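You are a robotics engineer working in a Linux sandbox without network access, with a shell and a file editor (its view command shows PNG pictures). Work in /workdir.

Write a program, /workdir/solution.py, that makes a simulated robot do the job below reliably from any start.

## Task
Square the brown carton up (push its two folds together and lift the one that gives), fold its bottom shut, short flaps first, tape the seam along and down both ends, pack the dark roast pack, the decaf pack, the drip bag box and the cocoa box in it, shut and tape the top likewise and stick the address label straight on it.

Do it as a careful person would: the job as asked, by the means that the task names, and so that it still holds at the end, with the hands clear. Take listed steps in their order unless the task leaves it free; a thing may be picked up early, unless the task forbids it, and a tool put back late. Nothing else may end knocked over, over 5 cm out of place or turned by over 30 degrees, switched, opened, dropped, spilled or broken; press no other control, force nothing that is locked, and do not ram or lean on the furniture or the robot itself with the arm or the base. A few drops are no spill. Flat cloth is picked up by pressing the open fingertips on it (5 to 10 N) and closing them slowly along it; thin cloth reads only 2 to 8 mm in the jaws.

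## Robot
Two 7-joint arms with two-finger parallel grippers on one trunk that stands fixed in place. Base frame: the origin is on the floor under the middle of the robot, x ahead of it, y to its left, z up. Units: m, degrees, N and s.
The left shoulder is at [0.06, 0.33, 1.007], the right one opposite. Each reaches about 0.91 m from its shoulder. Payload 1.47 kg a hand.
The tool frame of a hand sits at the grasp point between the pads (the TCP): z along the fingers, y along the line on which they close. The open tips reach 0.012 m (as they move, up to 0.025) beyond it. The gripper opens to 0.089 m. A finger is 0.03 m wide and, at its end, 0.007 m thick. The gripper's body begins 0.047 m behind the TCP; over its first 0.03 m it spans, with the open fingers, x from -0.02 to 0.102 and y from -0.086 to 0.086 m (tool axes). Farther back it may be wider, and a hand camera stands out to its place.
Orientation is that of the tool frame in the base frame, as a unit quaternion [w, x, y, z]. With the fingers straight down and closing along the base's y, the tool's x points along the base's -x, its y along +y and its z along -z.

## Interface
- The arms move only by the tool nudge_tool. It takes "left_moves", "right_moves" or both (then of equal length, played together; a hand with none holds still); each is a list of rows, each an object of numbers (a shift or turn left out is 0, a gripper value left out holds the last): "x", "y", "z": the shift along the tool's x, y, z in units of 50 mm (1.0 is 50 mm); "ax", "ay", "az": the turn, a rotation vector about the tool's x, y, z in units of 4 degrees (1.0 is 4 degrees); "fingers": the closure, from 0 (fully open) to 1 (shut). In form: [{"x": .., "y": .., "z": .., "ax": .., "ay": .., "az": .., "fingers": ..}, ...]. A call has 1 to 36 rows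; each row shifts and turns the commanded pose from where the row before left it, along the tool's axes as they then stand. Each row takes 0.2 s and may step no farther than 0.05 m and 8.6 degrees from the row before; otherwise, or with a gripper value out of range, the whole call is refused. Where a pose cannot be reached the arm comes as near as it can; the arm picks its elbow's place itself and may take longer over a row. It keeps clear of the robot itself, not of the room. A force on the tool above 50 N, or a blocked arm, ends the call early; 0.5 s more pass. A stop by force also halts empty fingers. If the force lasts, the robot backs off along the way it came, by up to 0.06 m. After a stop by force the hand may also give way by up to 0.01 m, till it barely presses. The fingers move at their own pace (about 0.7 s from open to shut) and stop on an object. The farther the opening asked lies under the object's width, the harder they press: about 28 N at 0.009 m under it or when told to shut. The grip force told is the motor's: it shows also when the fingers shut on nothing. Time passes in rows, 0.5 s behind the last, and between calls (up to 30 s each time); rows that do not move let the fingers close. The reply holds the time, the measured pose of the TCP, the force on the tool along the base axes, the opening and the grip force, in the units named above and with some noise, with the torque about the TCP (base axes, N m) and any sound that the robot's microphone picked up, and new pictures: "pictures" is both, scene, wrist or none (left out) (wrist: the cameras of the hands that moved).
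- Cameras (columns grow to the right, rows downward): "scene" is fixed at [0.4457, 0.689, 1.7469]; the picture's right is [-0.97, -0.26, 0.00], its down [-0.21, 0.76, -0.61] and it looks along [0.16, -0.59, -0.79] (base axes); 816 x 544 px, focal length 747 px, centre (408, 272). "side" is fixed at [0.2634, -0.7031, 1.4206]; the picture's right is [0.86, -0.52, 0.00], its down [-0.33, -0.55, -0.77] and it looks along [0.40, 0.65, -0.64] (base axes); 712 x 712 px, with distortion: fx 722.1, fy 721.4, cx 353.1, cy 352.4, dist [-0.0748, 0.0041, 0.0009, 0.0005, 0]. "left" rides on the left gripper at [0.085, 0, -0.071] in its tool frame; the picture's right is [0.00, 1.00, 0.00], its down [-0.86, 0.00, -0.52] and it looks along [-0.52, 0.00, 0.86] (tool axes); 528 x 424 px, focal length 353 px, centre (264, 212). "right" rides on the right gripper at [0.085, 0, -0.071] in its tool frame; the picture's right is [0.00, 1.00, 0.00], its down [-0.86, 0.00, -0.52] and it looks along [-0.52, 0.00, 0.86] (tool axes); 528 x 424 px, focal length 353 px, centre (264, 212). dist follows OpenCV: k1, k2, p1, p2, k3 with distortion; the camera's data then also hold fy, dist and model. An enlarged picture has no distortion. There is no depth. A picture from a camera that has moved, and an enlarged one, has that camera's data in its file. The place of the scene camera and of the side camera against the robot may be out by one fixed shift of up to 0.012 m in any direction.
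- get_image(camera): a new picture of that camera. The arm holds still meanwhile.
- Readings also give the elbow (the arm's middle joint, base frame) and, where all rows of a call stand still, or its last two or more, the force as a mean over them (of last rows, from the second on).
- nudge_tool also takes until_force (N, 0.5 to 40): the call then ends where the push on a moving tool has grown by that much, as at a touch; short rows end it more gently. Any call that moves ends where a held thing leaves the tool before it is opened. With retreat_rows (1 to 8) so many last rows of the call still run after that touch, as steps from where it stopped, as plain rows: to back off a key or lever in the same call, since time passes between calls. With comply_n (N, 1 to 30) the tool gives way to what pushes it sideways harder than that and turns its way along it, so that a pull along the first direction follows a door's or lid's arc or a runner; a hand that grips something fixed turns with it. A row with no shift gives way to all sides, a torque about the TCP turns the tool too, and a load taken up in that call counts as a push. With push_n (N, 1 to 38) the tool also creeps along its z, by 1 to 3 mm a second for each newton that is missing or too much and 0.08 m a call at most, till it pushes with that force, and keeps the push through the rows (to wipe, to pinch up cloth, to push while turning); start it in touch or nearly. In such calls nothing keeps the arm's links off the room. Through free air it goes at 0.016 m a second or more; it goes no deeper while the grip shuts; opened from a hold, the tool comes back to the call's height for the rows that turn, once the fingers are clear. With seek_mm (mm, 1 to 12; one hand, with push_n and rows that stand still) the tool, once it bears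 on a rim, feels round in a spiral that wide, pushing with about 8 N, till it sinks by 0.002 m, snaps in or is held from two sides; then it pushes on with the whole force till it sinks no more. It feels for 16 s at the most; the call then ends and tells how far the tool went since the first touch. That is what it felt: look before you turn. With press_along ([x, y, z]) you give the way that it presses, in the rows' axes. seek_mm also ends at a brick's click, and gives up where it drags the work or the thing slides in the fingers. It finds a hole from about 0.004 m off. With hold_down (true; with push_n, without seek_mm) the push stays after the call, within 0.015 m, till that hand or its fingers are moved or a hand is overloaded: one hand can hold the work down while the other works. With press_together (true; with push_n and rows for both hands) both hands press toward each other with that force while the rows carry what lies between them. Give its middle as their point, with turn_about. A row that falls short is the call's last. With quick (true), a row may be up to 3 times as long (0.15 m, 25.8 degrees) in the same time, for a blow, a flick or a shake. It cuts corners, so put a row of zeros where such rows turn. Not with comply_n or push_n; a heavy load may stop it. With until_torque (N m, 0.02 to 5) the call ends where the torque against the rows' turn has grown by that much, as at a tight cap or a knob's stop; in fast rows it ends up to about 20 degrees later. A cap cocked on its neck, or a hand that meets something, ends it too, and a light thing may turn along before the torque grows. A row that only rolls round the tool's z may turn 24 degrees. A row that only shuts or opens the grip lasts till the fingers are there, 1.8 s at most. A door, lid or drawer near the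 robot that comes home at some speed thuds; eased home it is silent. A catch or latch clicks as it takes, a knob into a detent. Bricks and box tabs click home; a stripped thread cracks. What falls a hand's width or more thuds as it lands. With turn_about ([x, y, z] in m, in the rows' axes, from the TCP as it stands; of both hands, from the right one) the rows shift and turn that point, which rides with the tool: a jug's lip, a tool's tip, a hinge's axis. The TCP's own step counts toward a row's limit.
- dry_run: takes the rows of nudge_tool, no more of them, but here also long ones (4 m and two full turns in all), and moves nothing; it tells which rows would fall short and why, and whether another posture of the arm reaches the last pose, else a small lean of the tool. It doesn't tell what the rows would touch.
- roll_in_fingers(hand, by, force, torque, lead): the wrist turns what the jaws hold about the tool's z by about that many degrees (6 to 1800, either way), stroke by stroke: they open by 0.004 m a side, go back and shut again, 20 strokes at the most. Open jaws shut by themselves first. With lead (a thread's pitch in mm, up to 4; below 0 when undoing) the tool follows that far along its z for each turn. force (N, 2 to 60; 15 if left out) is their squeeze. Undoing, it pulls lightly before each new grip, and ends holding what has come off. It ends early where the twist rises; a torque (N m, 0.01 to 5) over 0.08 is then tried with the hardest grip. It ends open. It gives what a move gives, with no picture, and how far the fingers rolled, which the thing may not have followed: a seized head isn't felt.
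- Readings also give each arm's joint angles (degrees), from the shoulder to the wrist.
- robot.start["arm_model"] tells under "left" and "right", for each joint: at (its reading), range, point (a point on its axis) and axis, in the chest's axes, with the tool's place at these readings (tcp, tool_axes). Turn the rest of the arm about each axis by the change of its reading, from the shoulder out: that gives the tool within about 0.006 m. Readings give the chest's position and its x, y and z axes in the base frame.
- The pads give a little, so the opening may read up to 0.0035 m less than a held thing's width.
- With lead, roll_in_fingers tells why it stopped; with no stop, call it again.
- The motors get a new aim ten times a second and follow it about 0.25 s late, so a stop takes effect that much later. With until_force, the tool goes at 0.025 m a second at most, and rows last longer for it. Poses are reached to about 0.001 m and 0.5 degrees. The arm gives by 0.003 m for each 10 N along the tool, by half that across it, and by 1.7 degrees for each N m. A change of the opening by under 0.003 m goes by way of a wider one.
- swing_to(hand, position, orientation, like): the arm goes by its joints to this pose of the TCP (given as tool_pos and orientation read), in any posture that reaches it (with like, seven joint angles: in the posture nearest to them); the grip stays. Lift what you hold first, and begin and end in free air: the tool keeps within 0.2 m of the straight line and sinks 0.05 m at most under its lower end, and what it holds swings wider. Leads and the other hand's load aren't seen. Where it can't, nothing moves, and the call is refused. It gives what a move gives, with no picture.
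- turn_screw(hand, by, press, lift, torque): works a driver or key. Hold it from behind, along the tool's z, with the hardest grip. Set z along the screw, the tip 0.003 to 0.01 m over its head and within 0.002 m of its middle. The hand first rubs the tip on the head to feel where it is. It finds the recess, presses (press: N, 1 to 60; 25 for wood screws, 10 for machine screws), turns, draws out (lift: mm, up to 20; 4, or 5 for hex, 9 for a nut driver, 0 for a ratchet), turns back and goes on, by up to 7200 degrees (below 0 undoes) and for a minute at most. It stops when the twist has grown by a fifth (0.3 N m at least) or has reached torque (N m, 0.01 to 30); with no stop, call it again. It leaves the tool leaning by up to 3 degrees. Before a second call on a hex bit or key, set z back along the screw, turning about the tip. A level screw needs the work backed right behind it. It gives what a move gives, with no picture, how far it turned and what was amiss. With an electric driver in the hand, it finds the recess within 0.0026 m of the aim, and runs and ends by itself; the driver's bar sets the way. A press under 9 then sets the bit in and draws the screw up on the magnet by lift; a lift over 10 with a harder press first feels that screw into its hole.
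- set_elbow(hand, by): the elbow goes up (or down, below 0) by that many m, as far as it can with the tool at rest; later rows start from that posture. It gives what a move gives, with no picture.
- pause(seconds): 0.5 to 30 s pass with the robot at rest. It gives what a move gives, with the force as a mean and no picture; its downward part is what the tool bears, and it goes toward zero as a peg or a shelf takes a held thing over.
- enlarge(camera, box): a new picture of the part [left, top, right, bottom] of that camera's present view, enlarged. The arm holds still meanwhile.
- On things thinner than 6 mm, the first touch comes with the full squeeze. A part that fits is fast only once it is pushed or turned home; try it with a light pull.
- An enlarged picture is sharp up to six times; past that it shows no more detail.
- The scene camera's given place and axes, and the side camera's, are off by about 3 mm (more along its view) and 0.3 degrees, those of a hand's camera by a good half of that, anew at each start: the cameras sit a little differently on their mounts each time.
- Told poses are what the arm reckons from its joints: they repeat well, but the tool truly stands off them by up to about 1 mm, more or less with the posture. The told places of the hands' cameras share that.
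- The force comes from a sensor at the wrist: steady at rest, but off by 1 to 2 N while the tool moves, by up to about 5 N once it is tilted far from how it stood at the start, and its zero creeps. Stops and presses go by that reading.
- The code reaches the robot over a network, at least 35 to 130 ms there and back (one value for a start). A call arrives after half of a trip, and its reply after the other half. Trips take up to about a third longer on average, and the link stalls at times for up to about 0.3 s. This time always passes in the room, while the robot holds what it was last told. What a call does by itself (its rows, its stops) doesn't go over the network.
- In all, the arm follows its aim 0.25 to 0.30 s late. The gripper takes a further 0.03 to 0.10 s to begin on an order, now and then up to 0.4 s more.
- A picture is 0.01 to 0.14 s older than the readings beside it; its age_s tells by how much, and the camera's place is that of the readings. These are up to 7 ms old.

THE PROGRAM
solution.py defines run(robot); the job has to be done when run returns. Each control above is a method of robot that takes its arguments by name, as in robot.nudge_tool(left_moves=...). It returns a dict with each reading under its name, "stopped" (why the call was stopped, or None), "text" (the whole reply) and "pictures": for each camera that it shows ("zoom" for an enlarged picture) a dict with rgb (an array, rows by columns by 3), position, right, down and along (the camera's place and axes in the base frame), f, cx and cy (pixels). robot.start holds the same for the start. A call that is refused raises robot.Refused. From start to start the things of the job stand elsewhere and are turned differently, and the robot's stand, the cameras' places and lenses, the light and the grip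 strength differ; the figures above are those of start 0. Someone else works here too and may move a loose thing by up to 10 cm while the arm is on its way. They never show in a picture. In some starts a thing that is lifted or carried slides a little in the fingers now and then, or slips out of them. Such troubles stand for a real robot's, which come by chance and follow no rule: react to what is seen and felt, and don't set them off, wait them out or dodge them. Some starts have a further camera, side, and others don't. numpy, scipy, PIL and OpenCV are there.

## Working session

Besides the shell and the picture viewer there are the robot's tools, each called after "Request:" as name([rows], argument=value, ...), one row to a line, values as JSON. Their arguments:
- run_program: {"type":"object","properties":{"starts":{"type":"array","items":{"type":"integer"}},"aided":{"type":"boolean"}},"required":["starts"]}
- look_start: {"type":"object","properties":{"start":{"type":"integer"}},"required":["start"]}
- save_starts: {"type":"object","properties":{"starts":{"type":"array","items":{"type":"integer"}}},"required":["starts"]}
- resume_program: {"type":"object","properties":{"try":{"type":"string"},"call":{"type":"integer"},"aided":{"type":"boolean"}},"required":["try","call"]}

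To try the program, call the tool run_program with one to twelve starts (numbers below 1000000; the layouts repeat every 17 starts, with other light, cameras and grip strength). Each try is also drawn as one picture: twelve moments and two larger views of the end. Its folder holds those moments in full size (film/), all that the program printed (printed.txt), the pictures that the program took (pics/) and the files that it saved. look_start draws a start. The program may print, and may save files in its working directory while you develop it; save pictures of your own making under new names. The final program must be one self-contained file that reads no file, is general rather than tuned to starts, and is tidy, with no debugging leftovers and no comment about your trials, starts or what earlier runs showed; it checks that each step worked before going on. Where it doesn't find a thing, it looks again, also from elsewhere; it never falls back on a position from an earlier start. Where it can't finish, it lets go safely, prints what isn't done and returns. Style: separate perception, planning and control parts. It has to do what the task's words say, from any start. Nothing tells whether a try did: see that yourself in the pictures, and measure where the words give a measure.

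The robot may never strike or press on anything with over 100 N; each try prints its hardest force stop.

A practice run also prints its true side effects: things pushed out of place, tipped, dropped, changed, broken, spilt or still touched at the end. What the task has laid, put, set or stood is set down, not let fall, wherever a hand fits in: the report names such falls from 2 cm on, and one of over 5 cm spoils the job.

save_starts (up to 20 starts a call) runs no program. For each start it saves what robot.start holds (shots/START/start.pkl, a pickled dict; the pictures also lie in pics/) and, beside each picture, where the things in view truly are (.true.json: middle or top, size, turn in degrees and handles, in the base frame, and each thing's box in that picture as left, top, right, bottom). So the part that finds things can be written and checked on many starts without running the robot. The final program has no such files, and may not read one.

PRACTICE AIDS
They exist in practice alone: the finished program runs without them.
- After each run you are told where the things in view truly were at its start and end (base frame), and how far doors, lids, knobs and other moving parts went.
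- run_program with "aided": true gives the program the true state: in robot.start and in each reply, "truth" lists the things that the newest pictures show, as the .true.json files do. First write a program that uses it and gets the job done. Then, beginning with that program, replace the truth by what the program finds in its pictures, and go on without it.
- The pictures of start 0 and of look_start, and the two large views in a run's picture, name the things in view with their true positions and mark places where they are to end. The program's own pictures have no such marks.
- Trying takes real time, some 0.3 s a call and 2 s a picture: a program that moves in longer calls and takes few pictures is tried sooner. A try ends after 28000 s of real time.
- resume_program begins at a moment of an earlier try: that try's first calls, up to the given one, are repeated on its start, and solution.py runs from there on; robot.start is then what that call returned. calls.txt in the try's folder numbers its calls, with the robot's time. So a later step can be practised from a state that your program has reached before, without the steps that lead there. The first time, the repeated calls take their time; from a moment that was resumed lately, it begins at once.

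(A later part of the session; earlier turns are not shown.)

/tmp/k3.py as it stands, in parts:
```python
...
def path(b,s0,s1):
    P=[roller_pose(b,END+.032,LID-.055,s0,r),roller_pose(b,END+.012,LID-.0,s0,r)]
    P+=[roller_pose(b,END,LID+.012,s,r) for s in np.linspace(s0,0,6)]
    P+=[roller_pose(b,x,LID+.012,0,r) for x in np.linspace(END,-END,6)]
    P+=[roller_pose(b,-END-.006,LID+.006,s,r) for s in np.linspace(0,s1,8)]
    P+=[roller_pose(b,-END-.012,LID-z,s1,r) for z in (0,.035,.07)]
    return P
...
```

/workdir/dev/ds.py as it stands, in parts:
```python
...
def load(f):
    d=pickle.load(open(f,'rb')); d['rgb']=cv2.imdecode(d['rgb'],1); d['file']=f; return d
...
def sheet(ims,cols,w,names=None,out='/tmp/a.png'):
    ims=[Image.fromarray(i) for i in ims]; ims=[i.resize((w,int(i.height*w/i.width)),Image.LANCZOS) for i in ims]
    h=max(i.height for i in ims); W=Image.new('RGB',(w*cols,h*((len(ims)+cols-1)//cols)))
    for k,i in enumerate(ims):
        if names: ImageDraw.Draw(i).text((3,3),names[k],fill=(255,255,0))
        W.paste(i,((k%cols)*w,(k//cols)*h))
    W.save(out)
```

Request:
run_program(starts=[18,19,20,21,22,23], aided=true)

```text
start 18: the program ran to its end; ended at 323 s after 209 calls; force stops 0; side effects: parcel gun is still touched; picture: runs/068_start18/film.png
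truly, at the start (base frame, m): brown carton middle [0.68, 0.035, 0.742], turned -90.0 degrees; dark roast pack middle [0.588, 0.385, 0.762], turned -69.0 degrees; brown carton inside top [0.63, 0.035, 0.838], turned -90.0 degrees; decaf pack middle [0.585, -0.332, 0.762], turned -2.0 degrees; drip bag box middle [0.543, 0.261, 0.76], turned -33.0 degrees; cocoa box middle [0.693, -0.322, 0.761], turned -1.0 degrees; address label middle [0.678, 0.335, 0.815], turned -90.0 degrees; brown carton back bottom flap middle [0.576, -0.155, 0.752], turned to 0.0 degrees (shut 90.0, open 0.0); brown carton right bottom flap middle [0.58, -0.17, 0.745], turned to -0.0 degrees (shut 90.0, open 0.0); brown carton left bottom flap middle [0.58, 0.05, 0.749], turned to 0.0 degrees (shut 90.0, open 0.0); brown carton front bottom flap middle [0.576, 0.035, 0.742], turned to 0.0 degrees (shut 90.0, open 0.0); brown carton back wall middle [0.68, -0.155, 0.752], turned to 178.0 degrees (shut 90.0, open 0.0); brown carton right wall middle [0.68, -0.17, 0.745], turned to 2.0 degrees (shut 90.0, open 0.0); brown carton left wall middle [0.68, 0.05, 0.749], turned to 2.0 degrees (shut 90.0, open 0.0); label feeder middle [0.706, 0.335, 0.777], turned -90.0 degrees
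truly, at the end (base frame, m): brown carton middle [0.682, 0.04, 0.742], turned -90.0 degrees; dark roast pack middle [0.588, 0.385, 0.762], turned -69.0 degrees; brown carton inside top [0.632, 0.04, 0.838], turned -90.0 degrees; decaf pack middle [0.577, -0.364, 0.762], turned -14.0 degrees; drip bag box middle [0.543, 0.261, 0.76], turned -33.0 degrees; cocoa box middle [0.829, -0.295, 0.761], turned 22.0 degrees; address label middle [0.678, 0.335, 0.815], turned -90.0 degrees; brown carton back bottom flap middle [0.576, -0.149, 0.752], turned to 0.1 degrees (shut 90.0, open 0.0); brown carton right bottom flap middle [0.58, -0.164, 0.745], turned to 0.0 degrees (shut 90.0, open 0.0); label feeder middle [0.706, 0.335, 0.777], turned -90.0 degrees; brown carton back wall middle [0.68, -0.15, 0.752], turned to 178.0 degrees (shut 90.0, open 0.0); brown carton right wall middle [0.68, -0.166, 0.745], turned to 2.0 degrees (shut 90.0, open 0.0); brown carton left bottom flap middle [0.582, 0.056, 0.749], turned to 0.0 degrees (shut 90.0, open 0.0); brown carton front bottom flap middle [0.578, 0.041, 0.742], turned to 0.0 degrees (shut 90.0, open 0.0)
truly, parts that move: brown carton back bottom flap turns from 90 (shut) to 0 (open) degrees: 0 at the start, 0 to 0.1 on the way, 0.1 at the end; brown carton right bottom flap turns from 90 (shut) to 0 (open) degrees: -0 at the start, -0 to -0 on the way, 0 at the end; brown carton left bottom flap turns from 90 (shut) to 0 (open) degrees: 0 at the start, 0 to 0 on the way, 0 at the end; brown carton front bottom flap turns from 90 (shut) to 0 (open) degrees: 0 at the start, 0 to 0 on the way, 0 at the end; brown carton back wall turns from 90 (shut) to 0 (open) degrees: 178 at the start, 178 to 178 on the way, 178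 at the end; brown carton right wall turns from 90 (shut) to 0 (open) degrees: 2 at the start, 2 to 2 on the way, 2 at the end; brown carton left wall turns from 90 (shut) to 0 (open) degrees: 2 at the start, 2 to 2 on the way, 2 at the end; brown carton right top flap turns from 90 (shut) to 0 (open) degrees: -0 at the start, -0 to -0 on the way, 0 at the end
[31] DROP 0 hang from [598 -349 1220] -> [615 -343 1179] yaw -155 tilt 90
[43]    not done: fetching the tape gun
[68]    fetched [643 -470 769] yaw 10 tilt 0
[80] DROP 1 tilt from [660 -360 1050] -> [688 -351 1082] yaw -9 tilt 71
[92]    not done: fetching the tape gun
[108] While fetching the tape gun: the tape gun cannot be found.
[120]    not done: fetching the tape gun
[136] While fetching the tape gun: the tape gun cannot be found.
[149]    not done: fetching the tape gun
[165] While fetching the tape gun: the tape gun cannot be found.
[177]    not done: fetching the tape gun
[193] While fetching the tape gun: the tape gun cannot be found.
[205]    not done: fetching the tape gun
[205]    FAILED it has not worked in 4 tries

start 19: the program ran to its end; ended at 233 s after 159 calls; force stops 0; side effects: parcel decaf on the floor; picture: runs/068_start19/film.png
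truly, at the start (base frame, m): brown carton middle [0.68, -0.015, 0.742], turned -90.0 degrees; dark roast pack middle [0.54, 0.241, 0.762], turned -98.0 degrees; brown carton inside top [0.63, -0.015, 0.838], turned -90.0 degrees; decaf pack middle [0.585, -0.382, 0.762], turned -2.0 degrees; drip bag box middle [0.715, 0.162, 0.76], turned -3.0 degrees; cocoa box middle [0.741, -0.373, 0.761], turned -12.0 degrees; address label middle [0.678, 0.285, 0.815], turned -90.0 degrees; brown carton left bottom flap middle [0.58, 0.0, 0.749], turned to 0.0 degrees (shut 90.0, open 0.0); label feeder middle [0.706, 0.285, 0.777], turned -90.0 degrees; brown carton front bottom flap middle [0.576, -0.015, 0.742], turned to 0.0 degrees (shut 90.0, open 0.0); brown carton left wall middle [0.68, 0.0, 0.749], turned to 2.0 degrees (shut 90.0, open 0.0)
truly, at the end (base frame, m): brown carton middle [0.67, -0.002, 0.745], turned -84.0 degrees; dark roast pack middle [0.54, 0.241, 0.762], turned -98.0 degrees; brown carton inside top [0.621, -0.01, 0.842], turned -84.0 degrees; decaf pack middle [0.301, -0.179, 0.022], turned -160.0 degrees; drip bag box middle [0.737, 0.176, 0.76], turned -3.0 degrees; cocoa box middle [0.81, -0.327, 0.761], turned -24.0 degrees; address label middle [0.678, 0.285, 0.815], turned -90.0 degrees; brown carton back bottom flap middle [0.585, -0.202, 0.749], turned to 0.3 degrees (shut 90.0, open 0.0); brown carton right bottom flap middle [0.591, -0.216, 0.742], turned to 0.1 degrees (shut 90.0, open 0.0); red tape gun middle [0.681, -0.325, 0.769], turned -90.0 degrees; label feeder middle [0.706, 0.285, 0.777], turned -90.0 degrees; brown carton back wall middle [0.689, -0.191, 0.75], turned to 178.0 degrees (shut 90.0, open 0.0)
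truly, parts that move: brown carton left bottom flap turns from 90 (shut) to 0 (open) degrees: 0 at the start, 0 to 0.2 on the way, 0.1 at the end; brown carton front bottom flap turns from 90 (shut) to 0 (open) degrees: 0 at the start, 0 to 0 on the way, 0 at the end; brown carton left wall turns from 90 (shut) to 0 (open) degrees: 2 at the start, 2 to 2 on the way, 2 at the end; brown carton left top flap turns from 90 (shut) to 0 (open) degrees: 0 at the start, 0 to 0.2 on the way, 0.2 at the end; brown carton front top flap turns from 90 (shut) to 0 (open) degrees: 0 at the start, 0 to 0 on the way, 0 at the end; brown carton back wall turns from 90 (shut) to 0 (open) degrees: 178 at the start, 178 to 178 on the way, 178 at the end; brown carton back top flap turns from 90 (shut) to 0 (open) degrees: 0 at the start, 0 to 0.1 on the way, 0.1 at the end; brown carton right wall turns from 90 (shut) to 0 (open) degrees: 2 at the start, 2 to 2 on the way, 2 at the end
[41] DROP 0 tilt from [662 -359 1048] -> [704 -408 994] yaw -39 tilt 85
[53]    not done: fetching the tape gun
[79]    not done: fetching the tape gun
[106]    not done: fetching the tape gun
[131]    not done: fetching the tape gun
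[143] While fetching the tape gun: the tape gun cannot be found.
[155]    not done: fetching the tape gun
[155]    FAILED it has not worked in 4 tries

start 20: the program ran to its end; ended at 198 s after 152 calls; force stops 0; side effects: none; picture: runs/068_start20/film.png
truly, at the start (base frame, m): brown carton middle [0.648, 0.022, 0.742], turned -88.0 degrees; dark roast pack middle [0.567, 0.272, 0.762], turned -90.0 degrees; brown carton inside top [0.598, 0.02, 0.838], turned -88.0 degrees; decaf pack middle [0.601, -0.317, 0.762], turned -10.0 degrees; drip bag box middle [0.706, 0.206, 0.76], turned -176.0 degrees; cocoa box middle [0.77, -0.325, 0.761], turned -153.0 degrees; address label middle [0.642, 0.326, 0.815], turned -90.0 degrees; label feeder middle [0.67, 0.325, 0.777], turned -90.0 degrees; brown carton left bottom flap middle [0.547, 0.033, 0.749], turned to 0.0 degrees (shut 90.0, open 0.0); brown carton front bottom flap middle [0.544, 0.018, 0.742], turned to 0.0 degrees (shut 90.0, open 0.0); brown carton back bottom flap middle [0.551, -0.172, 0.752], turned to 0.0 degrees (shut 90.0, open 0.0); brown carton right bottom flap middle [0.555, -0.187, 0.745], turned to -0.0 degrees (shut 90.0, open 0.0); brown carton left wall middle [0.647, 0.037, 0.749], turned to 2.0 degrees (shut 90.0, open 0.0); brown carton back wall middle [0.654, -0.168, 0.752], turned to 178.0 degrees (shut 90.0, open 0.0); brown carton right wall middle [0.655, -0.183, 0.745], turned to 2.0 degrees (shut 90.0, open 0.0); brown carton left top flap middle [0.747, 0.04, 0.749], turned to 0.0 degrees (shut 90.0, open 0.0)
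truly, at the end (base frame, m): brown carton middle [0.646, 0.023, 0.742], turned -87.0 degrees; dark roast pack middle [0.567, 0.272, 0.762], turned -90.0 degrees; brown carton inside top [0.597, 0.02, 0.838], turned -87.0 degrees; decaf pack middle [0.566, -0.332, 0.762], turned -8.0 degrees; drip bag box middle [0.719, 0.185, 0.76], turned -171.0 degrees; cocoa box middle [0.807, -0.307, 0.761], turned -145.0 degrees; address label middle [0.642, 0.326, 0.815], turned -90.0 degrees; brown carton back bottom flap middle [0.552, -0.172, 0.752], turned to 0.0 degrees (shut 90.0, open 0.0); brown carton right bottom flap middle [0.557, -0.187, 0.745], turned to -0.0 degrees (shut 90.0, open 0.0); label feeder middle [0.67, 0.325, 0.777], turned -90.0 degrees; brown carton back wall middle [0.656, -0.167, 0.752], turned to 178.0 degrees (shut 90.0, open 0.0); brown carton right wall middle [0.657, -0.182, 0.745], turned to 2.0 degrees (shut 90.0, open 0.0); red tape gun middle [0.743, -0.427, 0.767], turned 158.0 degrees; brown carton left bottom flap middle [0.545, 0.032, 0.749], turned to 0.0 degrees (shut 90.0, open 0.0)
truly, parts that move: brown carton left bottom flap turns from 90 (shut) to 0 (open) degrees: 0 at the start, 0 to 0 on the way, 0 at the end; brown carton front bottom flap turns from 90 (shut) to 0 (open) degrees: 0 at the start, 0 to 0 on the way, 0 at the end; brown carton back bottom flap turns from 90 (shut) to 0 (open) degrees: 0 at the start, 0 to 0 on the way, 0 at the end; brown carton right bottom flap turns from 90 (shut) to 0 (open) degrees: -0 at the start, -0 to -0 on the way, -0 at the end; brown carton left wall turns from 90 (shut) to 0 (open) degrees: 2 at the start, 2 to 2 on the way, 2 at the end; brown carton back wall turns from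 90 (shut) to 0 (open) degrees: 178 at the start, 178 to 178 on the way, 178 at the end; brown carton right wall turns from 90 (shut) to 0 (open) degrees: 2 at the start, 2 to 2 on the way, 2 at the end; brown carton left top flap turns from 90 (shut) to 0 (open) degrees: 0 at the start, 0 to 0 on the way, 0 at the end
[42] DROP 0 way from [569 -351 1219] -> [587 -347 1178] yaw 21 tilt 90
[54]    not done: fetching the tape gun
[65] While fetching the tape gun: the tape gun cannot be found.
[78]    not done: fetching the tape gun
[89] While fetching the tape gun: the tape gun cannot be found.
[101]    not done: fetching the tape gun
[112] While fetching the tape gun: the tape gun cannot be found.
[124]    not done: fetching the tape gun
[135] While fetching the tape gun: the tape gun cannot be found.
[148]    not done: fetching the tape gun
[148]    FAILED it has not worked in 4 tries

start 21: the program ran to its end; ended at 160 s after 122 calls; force stops 0; side effects: none; picture: runs/068_start21/film.png
truly, at the start (base frame, m): brown carton middle [0.694, 0.093, 0.742], turned -105.0 degrees; dark roast pack middle [0.621, 0.399, 0.762], turned -149.0 degrees; brown carton inside top [0.646, 0.106, 0.838], turned -105.0 degrees; decaf pack middle [0.562, -0.261, 0.762], turned 10.0 degrees; drip bag box middle [0.694, 0.271, 0.76], turned -3.0 degrees; cocoa box middle [0.763, -0.271, 0.761], turned -11.0 degrees; address label middle [0.758, 0.414, 0.815], turned -120.0 degrees; brown carton back bottom flap middle [0.546, -0.064, 0.752], turned to 0.0 degrees (shut 90.0, open 0.0); brown carton right bottom flap middle [0.545, -0.08, 0.745], turned to -0.0 degrees (shut 90.0, open 0.0); brown carton back wall middle [0.646, -0.091, 0.752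], turned to 178.0 degrees (shut 90.0, open 0.0); brown carton right wall middle [0.642, -0.106, 0.745], turned to 2.0 degrees (shut 90.0, open 0.0); brown carton front bottom flap middle [0.594, 0.119, 0.742], turned to 0.0 degrees (shut 90.0, open 0.0); brown carton left bottom flap middle [0.601, 0.133, 0.749], turned to 0.0 degrees (shut 90.0, open 0.0); brown carton back top flap middle [0.746, -0.117, 0.752], turned to 0.0 degrees (shut 90.0, open 0.0); brown carton right top flap middle [0.739, -0.131, 0.745], turned to -0.0 degrees (shut 90.0, open 0.0); brown carton left wall middle [0.698, 0.108, 0.749], turned to 2.0 degrees (shut 90.0, open 0.0)
truly, at the end (base frame, m): brown carton middle [0.693, 0.093, 0.746], turned -104.0 degrees; dark roast pack middle [0.621, 0.399, 0.762], turned -149.0 degrees; brown carton inside top [0.644, 0.102, 0.842], turned -104.0 degrees; decaf pack middle [0.577, -0.317, 0.762], turned 10.0 degrees; drip bag box middle [0.68, 0.294, 0.76], turned -5.0 degrees; cocoa box middle [0.768, -0.268, 0.761], turned -14.0 degrees; address label middle [0.758, 0.414, 0.815], turned -120.0 degrees; red tape gun middle [0.655, -0.265, 0.795], turned 56.0 degrees; brown carton left bottom flap middle [0.6, 0.132, 0.753], turned to 0.2 degrees (shut 90.0, open 0.0); brown carton front bottom flap middle [0.592, 0.119, 0.746], turned to -0.1 degrees (shut 90.0, open 0.0); brown carton right bottom flap middle [0.545, -0.081, 0.742], turned to 0.0 degrees (shut 90.0, open 0.0); brown carton back bottom flap middle [0.545, -0.066, 0.749], turned to 0.1 degrees (shut 90.0, open 0.0); brown carton right wall middle [0.642, -0.106, 0.742], turned to 2.0 degrees (shut 90.0, open 0.0); brown carton back wall middle [0.646, -0.091, 0.749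], turned to 178.0 degrees (shut 90.0, open 0.0)
truly, parts that move: brown carton back bottom flap turns from 90 (shut) to 0 (open) degrees: 0 at the start, 0 to 0.1 on the way, 0.1 at the end; brown carton right bottom flap turns from 90 (shut) to 0 (open) degrees: -0 at the start, -0 to -0 on the way, 0 at the end; brown carton back wall turns from 90 (shut) to 0 (open) degrees: 178 at the start, 178 to 178 on the way, 178 at the end; brown carton right wall turns from 90 (shut) to 0 (open) degrees: 2 at the start, 2 to 2 on the way, 2 at the end; brown carton front bottom flap turns from 90 (shut) to 0 (open) degrees: 0 at the start, -0.1 to 0 on the way, -0.1 at the end; brown carton left bottom flap turns from 90 (shut) to 0 (open) degrees: 0 at the start, 0 to 0.2 on the way, 0.2 at the end; brown carton back top flap turns from 90 (shut) to 0 (open) degrees: 0 at the start, 0 to 0.1 on the way, 0.1 at the end; brown carton right top flap turns from 90 (shut) to 0 (open) degrees: -0 at the start, -0 to -0 on the way, 0 at the end
[41] DROP 0 tilt from [660 -360 1051] -> [655 -265 795] yaw 56 tilt 23
[50]    not done: fetching the tape gun
[61] While fetching the tape gun: the tape gun cannot be found.
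[67]    not done: fetching the tape gun
[78] While fetching the tape gun: the tape gun cannot be found.
[84]    not done: fetching the tape gun
[95] While fetching the tape gun: the tape gun cannot be found.
[101]    not done: fetching the tape gun
[112] While fetching the tape gun: the tape gun cannot be found.
[118]    not done: fetching the tape gun
[118]    FAILED it has not worked in 4 tries

start 22: the program ran to its end; ended at 249 s after 155 calls; force stops 0; side effects: none; picture: runs/068_start22/film.png
truly, at the start (base frame, m): brown carton middle [0.641, -0.076, 0.742], turned -97.0 degrees; dark roast pack middle [0.542, 0.22, 0.762], turned -98.0 degrees; brown carton inside top [0.592, -0.071, 0.838], turned -97.0 degrees; decaf pack middle [0.588, -0.423, 0.762], turned -7.0 degrees; drip bag box middle [0.798, 0.073, 0.76], turned 0.0 degrees; cocoa box middle [0.696, -0.443, 0.761], turned -1.0 degrees; address label middle [0.68, 0.266, 0.815], turned -86.0 degrees; brown carton back bottom flap middle [0.516, -0.253, 0.752], turned to 0.0 degrees (shut 90.0, open 0.0); brown carton right bottom flap middle [0.518, -0.269, 0.745], turned to -0.0 degrees (shut 90.0, open 0.0); brown carton front bottom flap middle [0.538, -0.065, 0.742], turned to 0.0 degrees (shut 90.0, open 0.0); brown carton left bottom flap middle [0.543, -0.05, 0.749], turned to 0.0 degrees (shut 90.0, open 0.0); brown carton back wall middle [0.619, -0.265, 0.752], turned to 178.0 degrees (shut 90.0, open 0.0); brown carton right wall middle [0.617, -0.28, 0.745], turned to 2.0 degrees (shut 90.0, open 0.0); brown carton left wall middle [0.643, -0.061, 0.749], turned to 2.0 degrees (shut 90.0, open 0.0); brown carton back top flap middle [0.722, -0.277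, 0.752], turned to 0.0 degrees (shut 90.0, open 0.0); brown carton right top flap middle [0.717, -0.292, 0.745], turned to -0.0 degrees (shut 90.0, open 0.0)
truly, at the end (base frame, m): brown carton middle [0.641, -0.076, 0.742], turned -97.0 degrees; dark roast pack middle [0.542, 0.22, 0.762], turned -98.0 degrees; brown carton inside top [0.592, -0.071, 0.838], turned -97.0 degrees; decaf pack middle [0.578, -0.459, 0.762], turned -7.0 degrees; drip bag box middle [0.798, 0.073, 0.76], turned 0.0 degrees; cocoa box middle [0.708, -0.435, 0.761], turned 3.0 degrees; address label middle [0.68, 0.266, 0.815], turned -86.0 degrees; brown carton back bottom flap middle [0.516, -0.253, 0.752], turned to 0.0 degrees (shut 90.0, open 0.0); brown carton right bottom flap middle [0.518, -0.269, 0.745], turned to -0.0 degrees (shut 90.0, open 0.0); brown carton back wall middle [0.619, -0.265, 0.752], turned to 178.0 degrees (shut 90.0, open 0.0); brown carton right wall middle [0.617, -0.28, 0.745], turned to 2.0 degrees (shut 90.0, open 0.0); label feeder middle [0.708, 0.267, 0.777], turned -86.0 degrees; brown carton front bottom flap middle [0.538, -0.065, 0.742], turned to 0.0 degrees (shut 90.0, open 0.0); brown carton left bottom flap middle [0.543, -0.05, 0.749], turned to 0.0 degrees (shut 90.0, open 0.0); brown carton back top flap middle [0.722, -0.277, 0.752], turned to 0.0 degrees (shut 90.0, open 0.0); brown carton right top flap middle [0.717, -0.292, 0.745], turned to -0.0 degrees (shut 90.0, open 0.0)
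truly, parts that move: brown carton back bottom flap turns from 90 (shut) to 0 (open) degrees: 0 at the start, 0 to 0 on the way, 0 at the end; brown carton right bottom flap turns from 90 (shut) to 0 (open) degrees: -0 at the start, -0 to -0 on the way, -0 at the end; brown carton front bottom flap turns from 90 (shut) to 0 (open) degrees: 0 at the start, 0 to 0 on the way, 0 at the end; brown carton left bottom flap turns from 90 (shut) to 0 (open) degrees: 0 at the start, 0 to 0 on the way, 0 at the end; brown carton back wall turns from 90 (shut) to 0 (open) degrees: 178 at the start, 178 to 178 on the way, 178 at the end; brown carton right wall turns from 90 (shut) to 0 (open) degrees: 2 at the start, 2 to 2 on the way, 2 at the end; brown carton left wall turns from 90 (shut) to 0 (open) degrees: 2 at the start, 2 to 2 on the way, 2 at the end; brown carton back top flap turns from 90 (shut) to 0 (open) degrees: 0 at the start, 0 to 0 on the way, 0 at the end
[39] DROP 0 return from [605 -530 1023] -> [600 -644 785] yaw -31 tilt 94
[51]    not done: fetching the tape gun
[64] While fetching the tape gun: the fingers have missed the handle.
[76]    not done: fetching the tape gun
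[89] While fetching the tape gun: the fingers have missed the handle.
[101]    not done: fetching the tape gun
[114] While fetching the tape gun: the fingers have missed the handle.
[126]    not done: fetching the tape gun
[139] While fetching the tape gun: the fingers have missed the handle.
[151]    not done: fetching the tape gun
[151]    FAILED it has not worked in 4 tries

start 23: the program ran to its end; ended at 280 s after 190 calls; force stops 0; side effects: parcel gun on the floor; picture: runs/068_start23/film.png
truly, at the start (base frame, m): brown carton middle [0.68, -0.065, 0.742], turned -90.0 degrees; dark roast pack middle [0.547, 0.092, 0.762], turned 17.0 degrees; brown carton inside top [0.63, -0.065, 0.838], turned -90.0 degrees; decaf pack middle [0.585, -0.432, 0.762], turned -2.0 degrees; drip bag box middle [0.715, 0.112, 0.76], turned -3.0 degrees; cocoa box middle [0.71, -0.432, 0.761], turned 2.0 degrees; address label middle [0.678, 0.235, 0.815], turned -90.0 degrees; brown carton back bottom flap middle [0.576, -0.255, 0.752], turned to 0.0 degrees (shut 90.0, open 0.0); brown carton right bottom flap middle [0.58, -0.27, 0.745], turned to -0.0 degrees (shut 90.0, open 0.0); brown carton back wall middle [0.68, -0.255, 0.752], turned to 178.0 degrees (shut 90.0, open 0.0); brown carton front bottom flap middle [0.576, -0.065, 0.742], turned to 0.0 degrees (shut 90.0, open 0.0); brown carton right wall middle [0.68, -0.27, 0.745], turned to 2.0 degrees (shut 90.0, open 0.0); brown carton left bottom flap middle [0.58, -0.05, 0.749], turned to 0.0 degrees (shut 90.0, open 0.0); brown carton left wall middle [0.68, -0.05, 0.749], turned to 2.0 degrees (shut 90.0, open 0.0)
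truly, at the end (base frame, m): brown carton middle [0.68, -0.065, 0.742], turned -90.0 degrees; dark roast pack middle [0.567, 0.168, 0.762], turned 17.0 degrees; brown carton inside top [0.631, -0.065, 0.838], turned -90.0 degrees; decaf pack middle [0.585, -0.437, 0.762], turned -4.0 degrees; drip bag box middle [0.734, 0.131, 0.76], turned -3.0 degrees; cocoa box middle [0.759, -0.404, 0.761], turned 2.0 degrees; address label middle [0.678, 0.235, 0.815], turned -90.0 degrees; brown carton back bottom flap middle [0.576, -0.255, 0.752], turned to -0.1 degrees (shut 90.0, open 0.0); brown carton right bottom flap middle [0.58, -0.27, 0.745], turned to 0.4 degrees (shut 90.0, open 0.0); brown carton back wall middle [0.68, -0.255, 0.752], turned to 178.0 degrees (shut 90.0, open 0.0); label feeder middle [0.706, 0.235, 0.777], turned -90.0 degrees; brown carton right wall middle [0.68, -0.27, 0.745], turned to 2.0 degrees (shut 90.0, open 0.0); brown carton front bottom flap middle [0.576, -0.065, 0.742], turned to 0.8 degrees (shut 90.0, open 0.0); brown carton left bottom flap middle [0.58, -0.05, 0.749], turned to -0.5 degrees (shut 90.0, open 0.0)
truly, parts that move: brown carton back bottom flap turns from 90 (shut) to 0 (open) degrees: 0 at the start, -0.1 to 0 on the way, -0.1 at the end; brown carton right bottom flap turns from 90 (shut) to 0 (open) degrees: -0 at the start, -0 to 0.4 on the way, 0.4 at the end; brown carton back wall turns from 90 (shut) to 0 (open) degrees: 178 at the start, 178 to 178 on the way, 178 at the end; brown carton front bottom flap turns from 90 (shut) to 0 (open) degrees: 0 at the start, 0 to 0.8 on the way, 0.8 at the end; brown carton right wall turns from 90 (shut) to 0 (open) degrees: 2 at the start, 2 to 2 on the way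, 2 at the end; brown carton left bottom flap turns from 90 (shut) to 0 (open) degrees: 0 at the start, -0.5 to 0 on the way, -0.5 at the end; brown carton left wall turns from 90 (shut) to 0 (open) degrees: 2 at the start, 2 to 2 on the way, 2 at the end; brown carton left top flap turns from 90 (shut) to 0 (open) degrees: 0 at the start, 0 to 0 on the way, 0 at the end
[61] DROP 0 straight from [560 -380 1140] -> [606 -364 1151] yaw -3 tilt 40
[73]    not done: fetching the tape gun
[89] While fetching the tape gun: the tape gun cannot be found.
[101]    not done: fetching the tape gun
[117] While fetching the tape gun: the tape gun cannot be found.
[130]    not done: fetching the tape gun
[146] While fetching the tape gun: the tape gun cannot be found.
[158]    not done: fetching the tape gun
[174] While fetching the tape gun: the tape gun cannot be found.
[186]    not done: fetching the tape gun
[186]    FAILED it has not worked in 4 tries
```

```bash
cd /workdir; cat dev/ds.py; cat dev/t_fall.py; ls runs/068_start20 | head -60 | tr '\n' ' '
```

```text
import pickle,glob,cv2,numpy as np
from PIL import Image,ImageDraw
def load(f):
    d=pickle.load(open(f,'rb')); d['rgb']=cv2.imdecode(d['rgb'],1); d['file']=f; return d
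def shots(pat,tag=None):
    for f in sorted(glob.glob('/workdir/runs/%s/d_*.pkl'%pat)):
        d=pickle.load(open(f,'rb'))
        if tag is None or (d['tag'] or '').startswith(tag):
            d['rgb']=cv2.imdecode(d['rgb'],1); d['file']=f; d['name']=f.split('/')[-2]+'/'+f.split('/')[-1][2:-4]; yield d
def sheet(ims,cols,w,names=None,out='/tmp/a.png'):
    ims=[Image.fromarray(i) for i in ims]; ims=[i.resize((w,int(i.height*w/i.width)),Image.LANCZOS) for i in ims]
    h=max(i.height for i in ims); W=Image.new('RGB',(w*cols,h*((len(ims)+cols-1)//cols)))
    for k,i in enumerate(ims):
        if names: ImageDraw.Draw(i).text((3,3),names[k],fill=(255,255,0))
        W.paste(i,((k%cols)*w,(k//cols)*h))
    W.save(out)
exec(open('/workdir/dev/pt.py').read())
def views(run,ns):
    G=None
    d0=next(d for d in shots(run) if d['camera']=='right'); G=View(d0,d0['width']).grey
    D=[load(glob.glob('/workdir/runs/%s/d_%03d_*.pkl'%(run,n))[0]) for n in ns]
    return D,[View(d,d['width'],G) for d in D]
def show(run,ns,ims):
    D,V=views(run,ns); t0=time.time(); g=find_fallen_gun(V); t=D[-1]['T'].get('red tape gun')
    print(run,ns,'sup %.2f %.1fs'%(SUP[0],time.time()-t0),end=' ')
    if g is None: print('NONE'); ims+= [d['rgb'] for d in D]; return
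    print('c',(g.at(-0.0355,-0.0085)*1000),'yaw %.0f pitch %.0f tilt %.0f'%(g.yaw,g.pitch,math.degrees(math.acos(g.z[2]))),'| true',t['centre'],t['yaw'],t['tilt'])
    ims+=[draw(v,[g.point+p@g.axes.T for p in GUN_PARTS],d['rgb']) for v,d in zip(V,D)]
if __name__=='__main__':
    ims=[]
    for run,ns in (('065_start69',(365,367)),('065_start69',(369,356)),('067_start111',(446,448)),('067_start111',(450,441))): show(run,ns,ims)
    sheet(ims,4,400)
calls.txt d_004_left.pkl d_005_right.pkl d_007_right.pkl d_017_right.pkl d_019_left.pkl d_028_left.pkl d_031_right.pkl d_034_right.pkl d_042_scene.pkl d_043_scene.pkl d_048_right.pkl d_050_right.pkl d_052_right.pkl d_054_right.pkl d_057_right.pkl d_059_right.pkl d_061_right.pkl d_063_right.pkl d_065_right.pkl d_066_scene.pkl d_072_right.pkl d_074_right.pkl d_076_right.pkl d_078_right.pkl d_081_right.pkl d_083_right.pkl d_085_right.pkl d_087_right.pkl d_089_right.pkl d_090_scene.pkl d_095_right.pkl d_097_right.pkl d_099_right.pkl d_101_right.pkl d_104_right.pkl d_106_right.pkl d_108_right.pkl d_110_right.pkl d_112_right.pkl d_113_scene.pkl d_118_right.pkl d_120_right.pkl d_122_right.pkl d_124_right.pkl d_127_right.pkl d_129_right.pkl d_131_right.pkl d_133_right.pkl d_135_right.pkl d_136_scene.pkl d_142_right.pkl d_144_right.pkl d_146_right.pkl d_148_right.pkl d_149_scene.pkl film film.png log.txt pics 
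```

```bash
cd /workdir; cat > dev/sc.py <<'EOF'
import sys; sys.path.insert(0,'/workdir/dev')
from ds import *
# usage: sc.py run cam cols width [crop] : sheets of given call numbers  run:n,n,n ...
ims=[];names=[]
for a in sys.argv[3:]:
    run,ns=a.split(':')
    for n in ns.split(','):
        d=load(glob.glob('/workdir/runs/%s/d_%03d_*.pkl'%(run,int(n)))[0]); im=d['rgb']
        if d['camera']=='scene': im=im[20:330,130:520]
        ims.append(np.ascontiguousarray(im)); names.append(run[-7:]+' '+n)
sheet(ims,int(sys.argv[1]),int(sys.argv[2]),names)
EOF
for s in 18 19 20 21 22 23; do echo $s $(ls runs/068_start$s | grep scene | cut -c3-5); done; grep -h "   <" runs/068_start*/log.txt | grep -v "z \[0.00 0.00 1.00\]" | head -40
```

```text
18 031 032 068 080 081 109 137 166 194 206
19 041 042 144 156
20 042 043 066 090 113 136 149
21 041 042 062 079 096 113 119
22 039 040 065 090 115 140 152
23 061 062 090 118 147 175 187
   < [704 -322 774] 126.2 skew 0.0 z [-0.02 0.07 -1.00] sup 0.74
   < [695 -265 774] -83.8 skew 0.0 z [-0.01 -0.02 -1.00] sup 0.95
   < [695 -277 774] -89.3 skew 0.0 z [-0.03 -0.02 -1.00] sup 0.94
   < [684 -321 767] -88.5 skew 0.0 z [0.02 0.05 -1.00] sup 0.94
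   < [627 -666 796] -31.5 skew 0.0 z [-0.51 -0.85 -0.08] sup 0.81
   < [628 -663 795] -30.8 skew 0.0 z [-0.51 -0.86 -0.02] sup 0.83
   < [626 -666 796] -31.9 skew 0.0 z [-0.53 -0.85 -0.01] sup 0.88
   < [623 -670 795] -32.5 skew 0.0 z [-0.54 -0.84 -0.02] sup 0.84
```

```bash
cd /workdir; python3 dev/sc.py 4 390 068_start18:43,68,109,206 2>/dev/null || python3 dev/sc.py 4 390 068_start18:32,68,109 068_start19:42,144 068_start20:43 068_start21:42 068_start22:40,65 068_start23:62,90 
```

```text
(no output)
```

View /tmp/a.png

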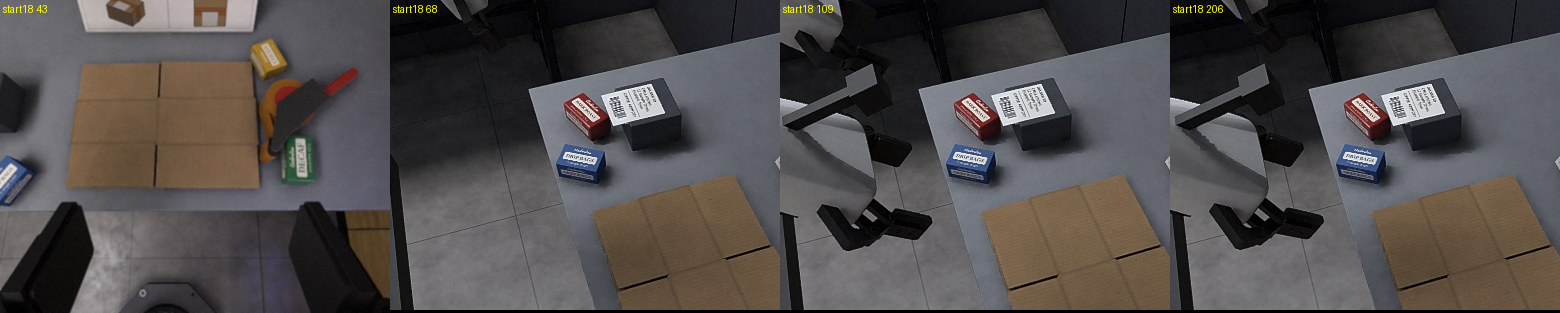

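```bash
cd /workdir; sed -i "s/        if d\['camera'\]=='scene': im=im\[20:330,130:520\]//" dev/sc.py; grep -h "pic right fallen" runs/068_start18/log.txt | cut -d' ' -f1 | head -12 | tr '\n' ' '; echo; for s in 19 20 21 22 23; do grep -h "pic right fallen" runs/068_start$s/log.txt | cut -d' ' -f1 | head -20 | tr '\n' ' '; echo; done; python3 dev/sc.py 4 400 068_start18:109 068_start19:144 068_start20:43,57,63 068_start21:42,53,59 068_start22:40,58 068_start23:62,90
```

```text
46 48 50 52 95 97 99 102 105 108 123 125 
56 58 60 62 64 83 85 87 89 91 109 111 113 115 117 135 137 139 141 143 
57 59 61 63 65 81 83 85 87 89 104 106 108 110 112 127 129 131 133 135 
53 55 57 59 61 70 72 74 76 78 87 89 91 93 95 104 106 108 110 112 
54 56 58 60 79 81 83 85 104 106 108 110 129 131 133 135 
76 78 80 83 86 89 104 106 108 111 114 117 133 135 137 140 143 146 161 163 
```

```bash
cd /workdir; python3 dev/sc.py 4 400 068_start18:109,95 068_start19:144,135 068_start20:43,57 068_start21:42,53 068_start22:40,58 068_start23:62,90
```

```text
(no output)
```

View /tmp/a.png

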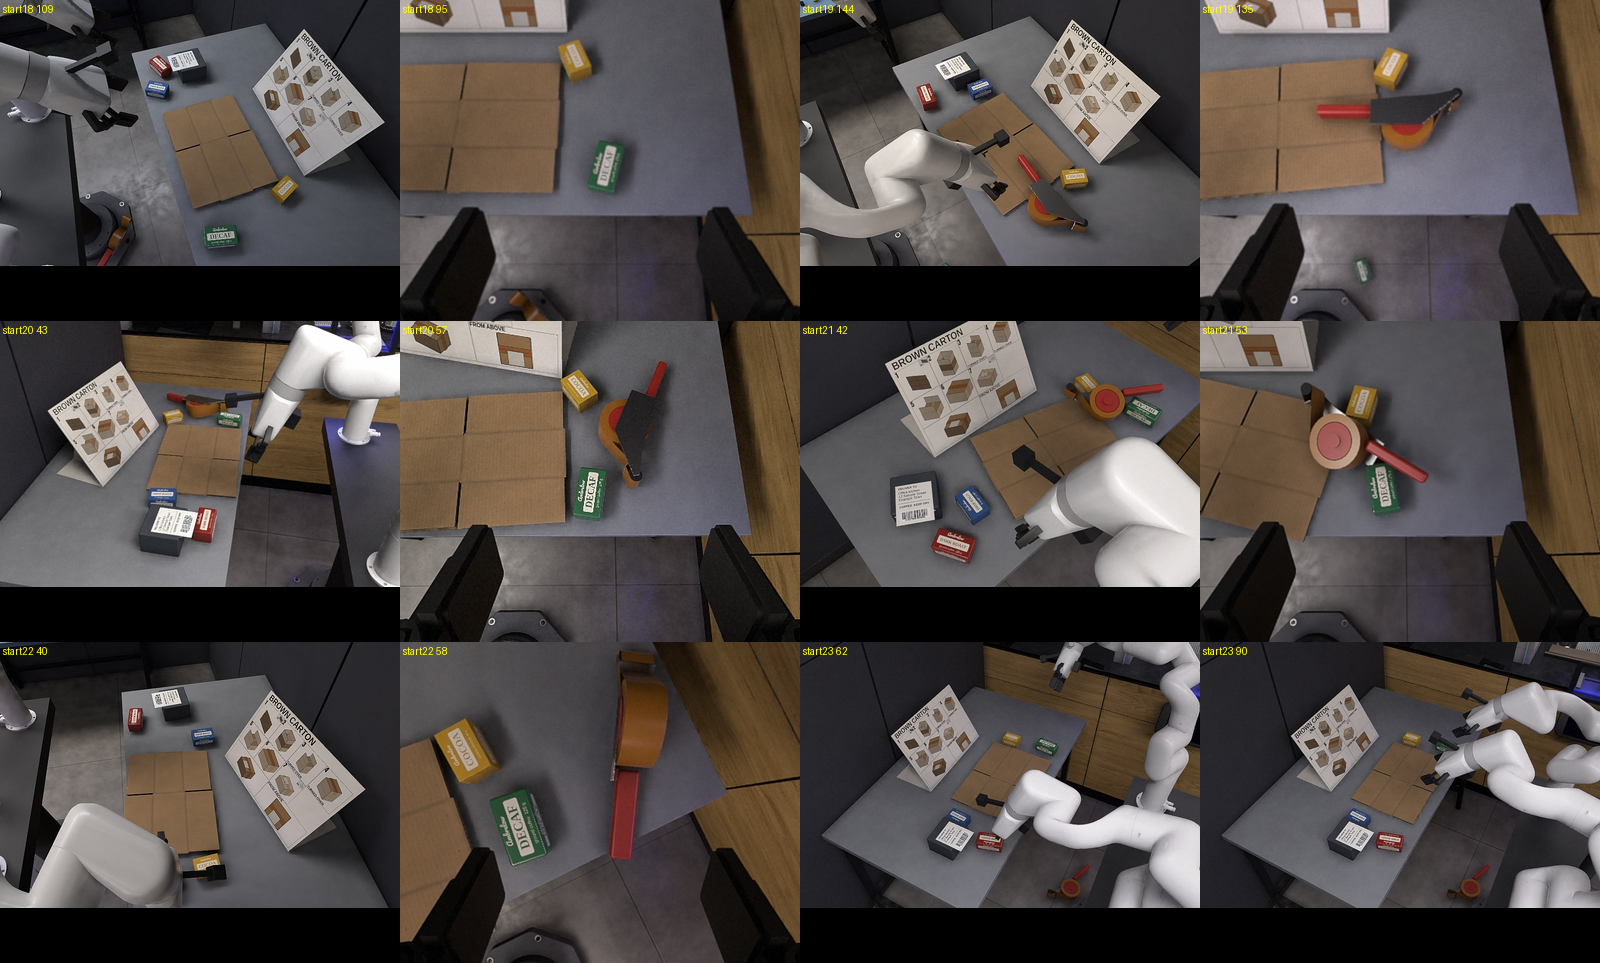

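```bash
cd /workdir; grep -l "slipped out" runs/*/printed.txt runs/*/log.txt 2>/dev/null | tr '\n' ' '; echo; for r in 065_start69 067_start111; do grep -B9 "slipped out" runs/$r/log.txt | grep -v "^      " | cut -c1-210; echo; done; grep -n -B4 -A1 "left the tool" runs/053*/log.txt runs/053*/printed.txt 2>/dev/null | cut -c1-220 | head -20; head -c 600 runs/066_start102/calls.txt; cat runs/066_start102/printed.txt runs/066_start100/printed.txt
```

```text
runs/053_start7/printed.txt runs/064_start52/printed.txt runs/064_start55/printed.txt runs/064_start61/printed.txt runs/064_start63/printed.txt runs/065_start69/printed.txt runs/065_start75/printed.txt runs/066_start100/printed.txt runs/066_start102/printed.txt runs/066_start103/printed.txt runs/067_start103/printed.txt runs/067_start105/printed.txt runs/067_start111/printed.txt runs/064_start52/log.txt runs/064_start55/log.txt runs/064_start61/log.txt runs/064_start63/log.txt runs/065_start69/log.txt runs/065_start75/log.txt runs/067_start103/log.txt runs/067_start105/log.txt runs/067_start111/log.txt 
346 t645.7/1020 l[450 300 1080] F[-0.2 -0.7 -0.5] w89 q[0 -33 4 135 1 58 3] 
347 t650.0/1026 l[559 -139 1118] F[0.0 -0.5 0.0] w0 q[28 21 -1 99 104 67 -33] 
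348 t651.1/1027  
349 t656.7/1035 r[570 -230 1219] F[-0.5 -0.1 -1.2] w0 q[-24 12 6 97 83 106 70] !! stopped in row 4 (right hand): the held thing left the tool; the commanded pose is now the measured one thud
PRINT While taping its top: it has slipped out of the fingers.

424 t797.3/1695 l[640 54 906] F[-0.6 0.6 0.2] w0 q[2 32 15 94 46 53 -15] 
425 t799.7/1702 l[451 299 1080] F[0.6 -0.1 -0.3] w0 q[-5 -33 8 135 4 58 1] 
426 t801.7/1708 r[674 -96 1158] F[0.6 -0.7 -4.1] w22 q[-56 66 99 121 9 -18 106] 
427 t803.7/1714 r[830 -231 1069] F[0.4 -0.3 -4.5] w22 q[-48 78 88 85 16 12 119] 
428 t805.9/1720 r[830 -232 1070] F[1.0 -0.3 -3.8] w22 q[-22 41 26 79 97 48 88] !! row 1
429 t810.0/1732 r[617 -351 1127] F[0.3 -0.6 0.9] w0 q[-37 25 20 74 45 98 8] !! stopped in row 18 (right hand): the held thing left the tool; the commanded pose is now the measured one thud
PRINT While taping its top: it has slipped out of the fingers.

runs/053_start7/printed.txt-4-       C[677 34 797] y-42 t90 kt=53 ft=49 lt=89 rt=89 rw=88
runs/053_start7/printed.txt-5-3 t537.9/7  
runs/053_start7/printed.txt-6-4 t539.9/9 r[637 -453 776] F[0.4 0.2 -0.1] w55 q[-7 37 -6 98 5 45 -13] 
runs/053_start7/printed.txt-7-5 t541.1/11 r[637 -452 775] F[0.4 0.1 -0.1] w22 q[-7 37 -6 98 5 45 -13] 
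runs/053_start7/printed.txt:8:6 t543.5/15 r[603 -451 923] F[0.7 0.2 2.0] w0 q[-6 19 -7 101 3 61 -12] !! stopped in row 10 (right hand): the held thing left the tool; the commanded pose is now the measured one
runs/053_start7/printed.txt-9-TROUBLE a thing has slipped out of the fingers
1 3.3 s swing_to
2 6.6 s swing_to
3 7.4 s nudge_tool
4 7.5 s get_image
5 7.5 s get_image
6 9.9 s nudge_tool
7 10.0 s get_image
8 12.8 s nudge_tool
9 13.9 s pause
10 15.7 s nudge_tool
11 16.6 s nudge_tool
12 17.4 s nudge_tool
13 19.6 s nudge_tool
14 20.8 s nudge_tool
15 22.4 s nudge_tool
16 24.1 s nudge_tool
17 24.2 s get_image
18 26.0 s nudge_tool
19 26.1 s get_image
20 29.0 s nudge_tool
21 30.1 s pause
22 31.9 s nudge_tool
23 32.9 s nudge_tool
24 33.7 s nudge_tool
25 35.5 s nudge_tool
26 36.6 s nudge_tool
27 38.5 s nudge_tool
28 40.1 s nudge_tool
29 40.2 s get_image
30 43.1 s nudge_tool
31 43While taping its top: it has slipped out of the fingers.
The carton is packed, taped and labelled.
While taping its bottom: it has slipped out of the fingers.
While taping its bottom: a pose is out of reach.
While taping its bottom: a pose is out of reach.
Gave up taping its bottom: a pose is out of reach.
The hands stay where they are: a pose is out of reach.
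Not done: taping its bottom; putting the tape gun back; turning it over; packing the dark roast pack; packing the decaf pack; packing the drip bag box; packing the cocoa box; folding its top shut; taping its top; putting the tape gun back; sticking the label on.
```

```bash
cd /workdir; cat dev/l.sh; dev/l.sh 068_start22 60 66 220 q; dev/l.sh 068_start18 52 68 200 q; cat dev/pt.py
```

```text
#!/bin/bash
# l.sh run_start from to [width] [keepq]: log lines between calls
f=$(ls /workdir/runs/$1*/log.txt)
awk -v a=$2 -v b=$3 '/^[0-9]+ /{n=$1} n>=a&&n<=b' $f | if [ -z "$5" ]; then sed 's/ q\[[^]]*\]//g'; else cat; fi | sed -e 's/ el \[.*//; s/ dev \[[^]]*\] \[[^]]*\]//; s/; the commanded pose.*//; s/ \(t[0-9]*\)\.[0-9]\/[0-9]*//; s/  */ /g' | awk '/^ ?C\[/{if($0==p)next;p=$0} {print}' | cut -c1-${4:-150}
60 pic right fallen
 C[641 -76 742] y-97 t0 
 < [627 -666 796] -31.5 skew 0.0 z [-0.51 -0.85 -0.08] sup 0.81
61 r[489 -580 842] F[-0.1 0.4 -0.1] w50 q[-36 15 7 120 -3 45 38] 
62 
63 r[491 -578 790] F[-1.1 1.6 2.2] w50 q[-36 21 6 122 -3 36 39] !! stopped in row 2 (right hand): the force on the tool changed by as much as was asked
64 r[490 -579 790] F[-1.2 1.0 2.5] w50 q[-36 20 6 123 -3 36 39] 
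PRINT While fetching the tape gun: the fingers have missed the handle.
65 pic scene fetching the tape gun
66 l[451 300 1100] F[0.1 0.1 -0.3] w0 q[2 -33 2 132 -0 61 4] 
52 pic right fallen
 C[682 40 742] y-90 t0 
 < [704 -322 774] 126.2 skew 0.0 z [-0.02 0.07 -1.00] sup 0.74
53 r[779 -470 844] F[-0.2 -0.3 0.8] w50 q[-13 60 8 48 -15 66 50] 
54 
55 r[780 -470 770] F[0.0 0.1 0.3] w50 q[-13 66 7 50 -15 59 51] 
56 r[780 -470 770] F[-0.2 0.1 0.5] w22 q[-13 66 7 50 -15 59 51] 
57 r[782 -470 1099] F[0.1 -0.1 -4.0] w22 q[-11 48 6 32 -12 79 47] 
 MOVED decaf pack [585 -336 762] -> [583 -349 762] yaw -16 tilt 0 since 56
 MOVED red tape gun [720 -359 767] -> [775 -396 973] yaw 110 tilt 118 since 56
58 r[791 -459 1086] F[0.0 -0.1 -3.1] w22 q[-27 36 23 62 -2 54 -21] 
 MOVED red tape gun [775 -396 973] -> [790 -442 936] yaw 7 tilt 89 since 57
59 r[524 -508 787] F[-1.4 1.0 10.0] w22 q[-51 24 31 122 -20 38 -17] 
 MOVED red tape gun [790 -442 936] -> [646 -470 773] yaw 10 tilt 6 since 58
60 r[523 -508 787] F[0.1 0.1 0.5] w50 q[-51 24 30 122 -20 38 -17] 
 MOVED red tape gun [646 -470 773] -> [643 -470 769] yaw 10 tilt 0 since 59
61 r[473 -516 790] F[0.0 0.6 0.5] w50 q[-56 17 32 132 -16 35 -23] 
62 r[612 -465 1121] F[0.2 0.3 0.4] w50 q[-40 27 42 62 -18 98 -14] 
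63 r[452 -300 1080] F[-0.1 0.3 0.5] w50 q[-41 -41 34 133 28 64 -19] 
64 r[452 -300 1080] F[-0.2 0.3 0.5] w50 q[-41 -41 34 133 28 64 -19] 
65 r[451 -300 1080] F[-0.1 0.0 0.6] w50 q[1 -33 4 135 0 58 4] 
 > gun
66 r[598 -443 1044] F[0.5 0.4 1.4] w89 q[-7 -8 -5 126 -1 29 1] 
67 pic right gun
 done? True
68 pic scene fetching the tape gun
PRINT fetched [643 -470 769] yaw 10 tilt 0
=== STEP fetching the tape gun call 68
 > gun
import sys,time; sys.path.insert(0,'/workdir/dev')
from ds import *
for f in ('a_geom','b_perc','c_plan'): exec(open(f'/workdir/src/{f}.py').read())
np.set_printoptions(precision=1,suppress=True,linewidth=200)
_bf=best_fit; SUP=[0]
def best_fit(fits,least):
    fits=list(fits); SUP[0]=max([f[1] for f in fits],default=0); SUP[1:]=[fits]; return _bf(fits,least)
def run_views(pat):
    for r in sorted(glob.glob('/workdir/runs/'+pat)):
        G={}; D=[]
        for d in shots(r.split('/')[-1]):
            if d['camera']=='scene': continue
            d['view']=View(d,d['width'],G.get(d['camera'])); G.setdefault(d['camera'],d['view'].grey); D.append(d)
        yield r.split('/')[-1],D
def tgun(T): g=Place(T['red tape gun']['centre'],T['red tape gun']['yaw']); return Place(g.at(0.0355,0.0085),g.yaw)
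def err(p,t,period=180):
    if p is None: return np.r_[np.nan,np.nan,np.nan,SUP[0]*100]
    return np.r_[(t.axes.T@(p.point-t.point))[:2]*1000,wrap(p.yaw-t.yaw,period),SUP[0]*100]
def draw(view,solids,img):
    img=img.copy(); w,n,p=outline_samples(view,solids)
    for q in p: cv2.circle(img,tuple(int(round(v)) for v in q),1,(0,255,255),-1)
    return img
def report(E):
    for k,v in E.items():
        a=np.array([e for _,e in v]); ok=~np.isnan(a[:,0])
        print('%-22s n=%d fail=%d mean'%(k,len(a),(~ok).sum()),a[ok].mean(0),'sd',a[ok].std(0),'max',np.abs(a[ok][:,:-1]).max(0),'minsup %.0f'%a[ok][:,-1].min(),[(n,int(e[-1])) for n,e in v if np.isnan(e[0])][:5])
```

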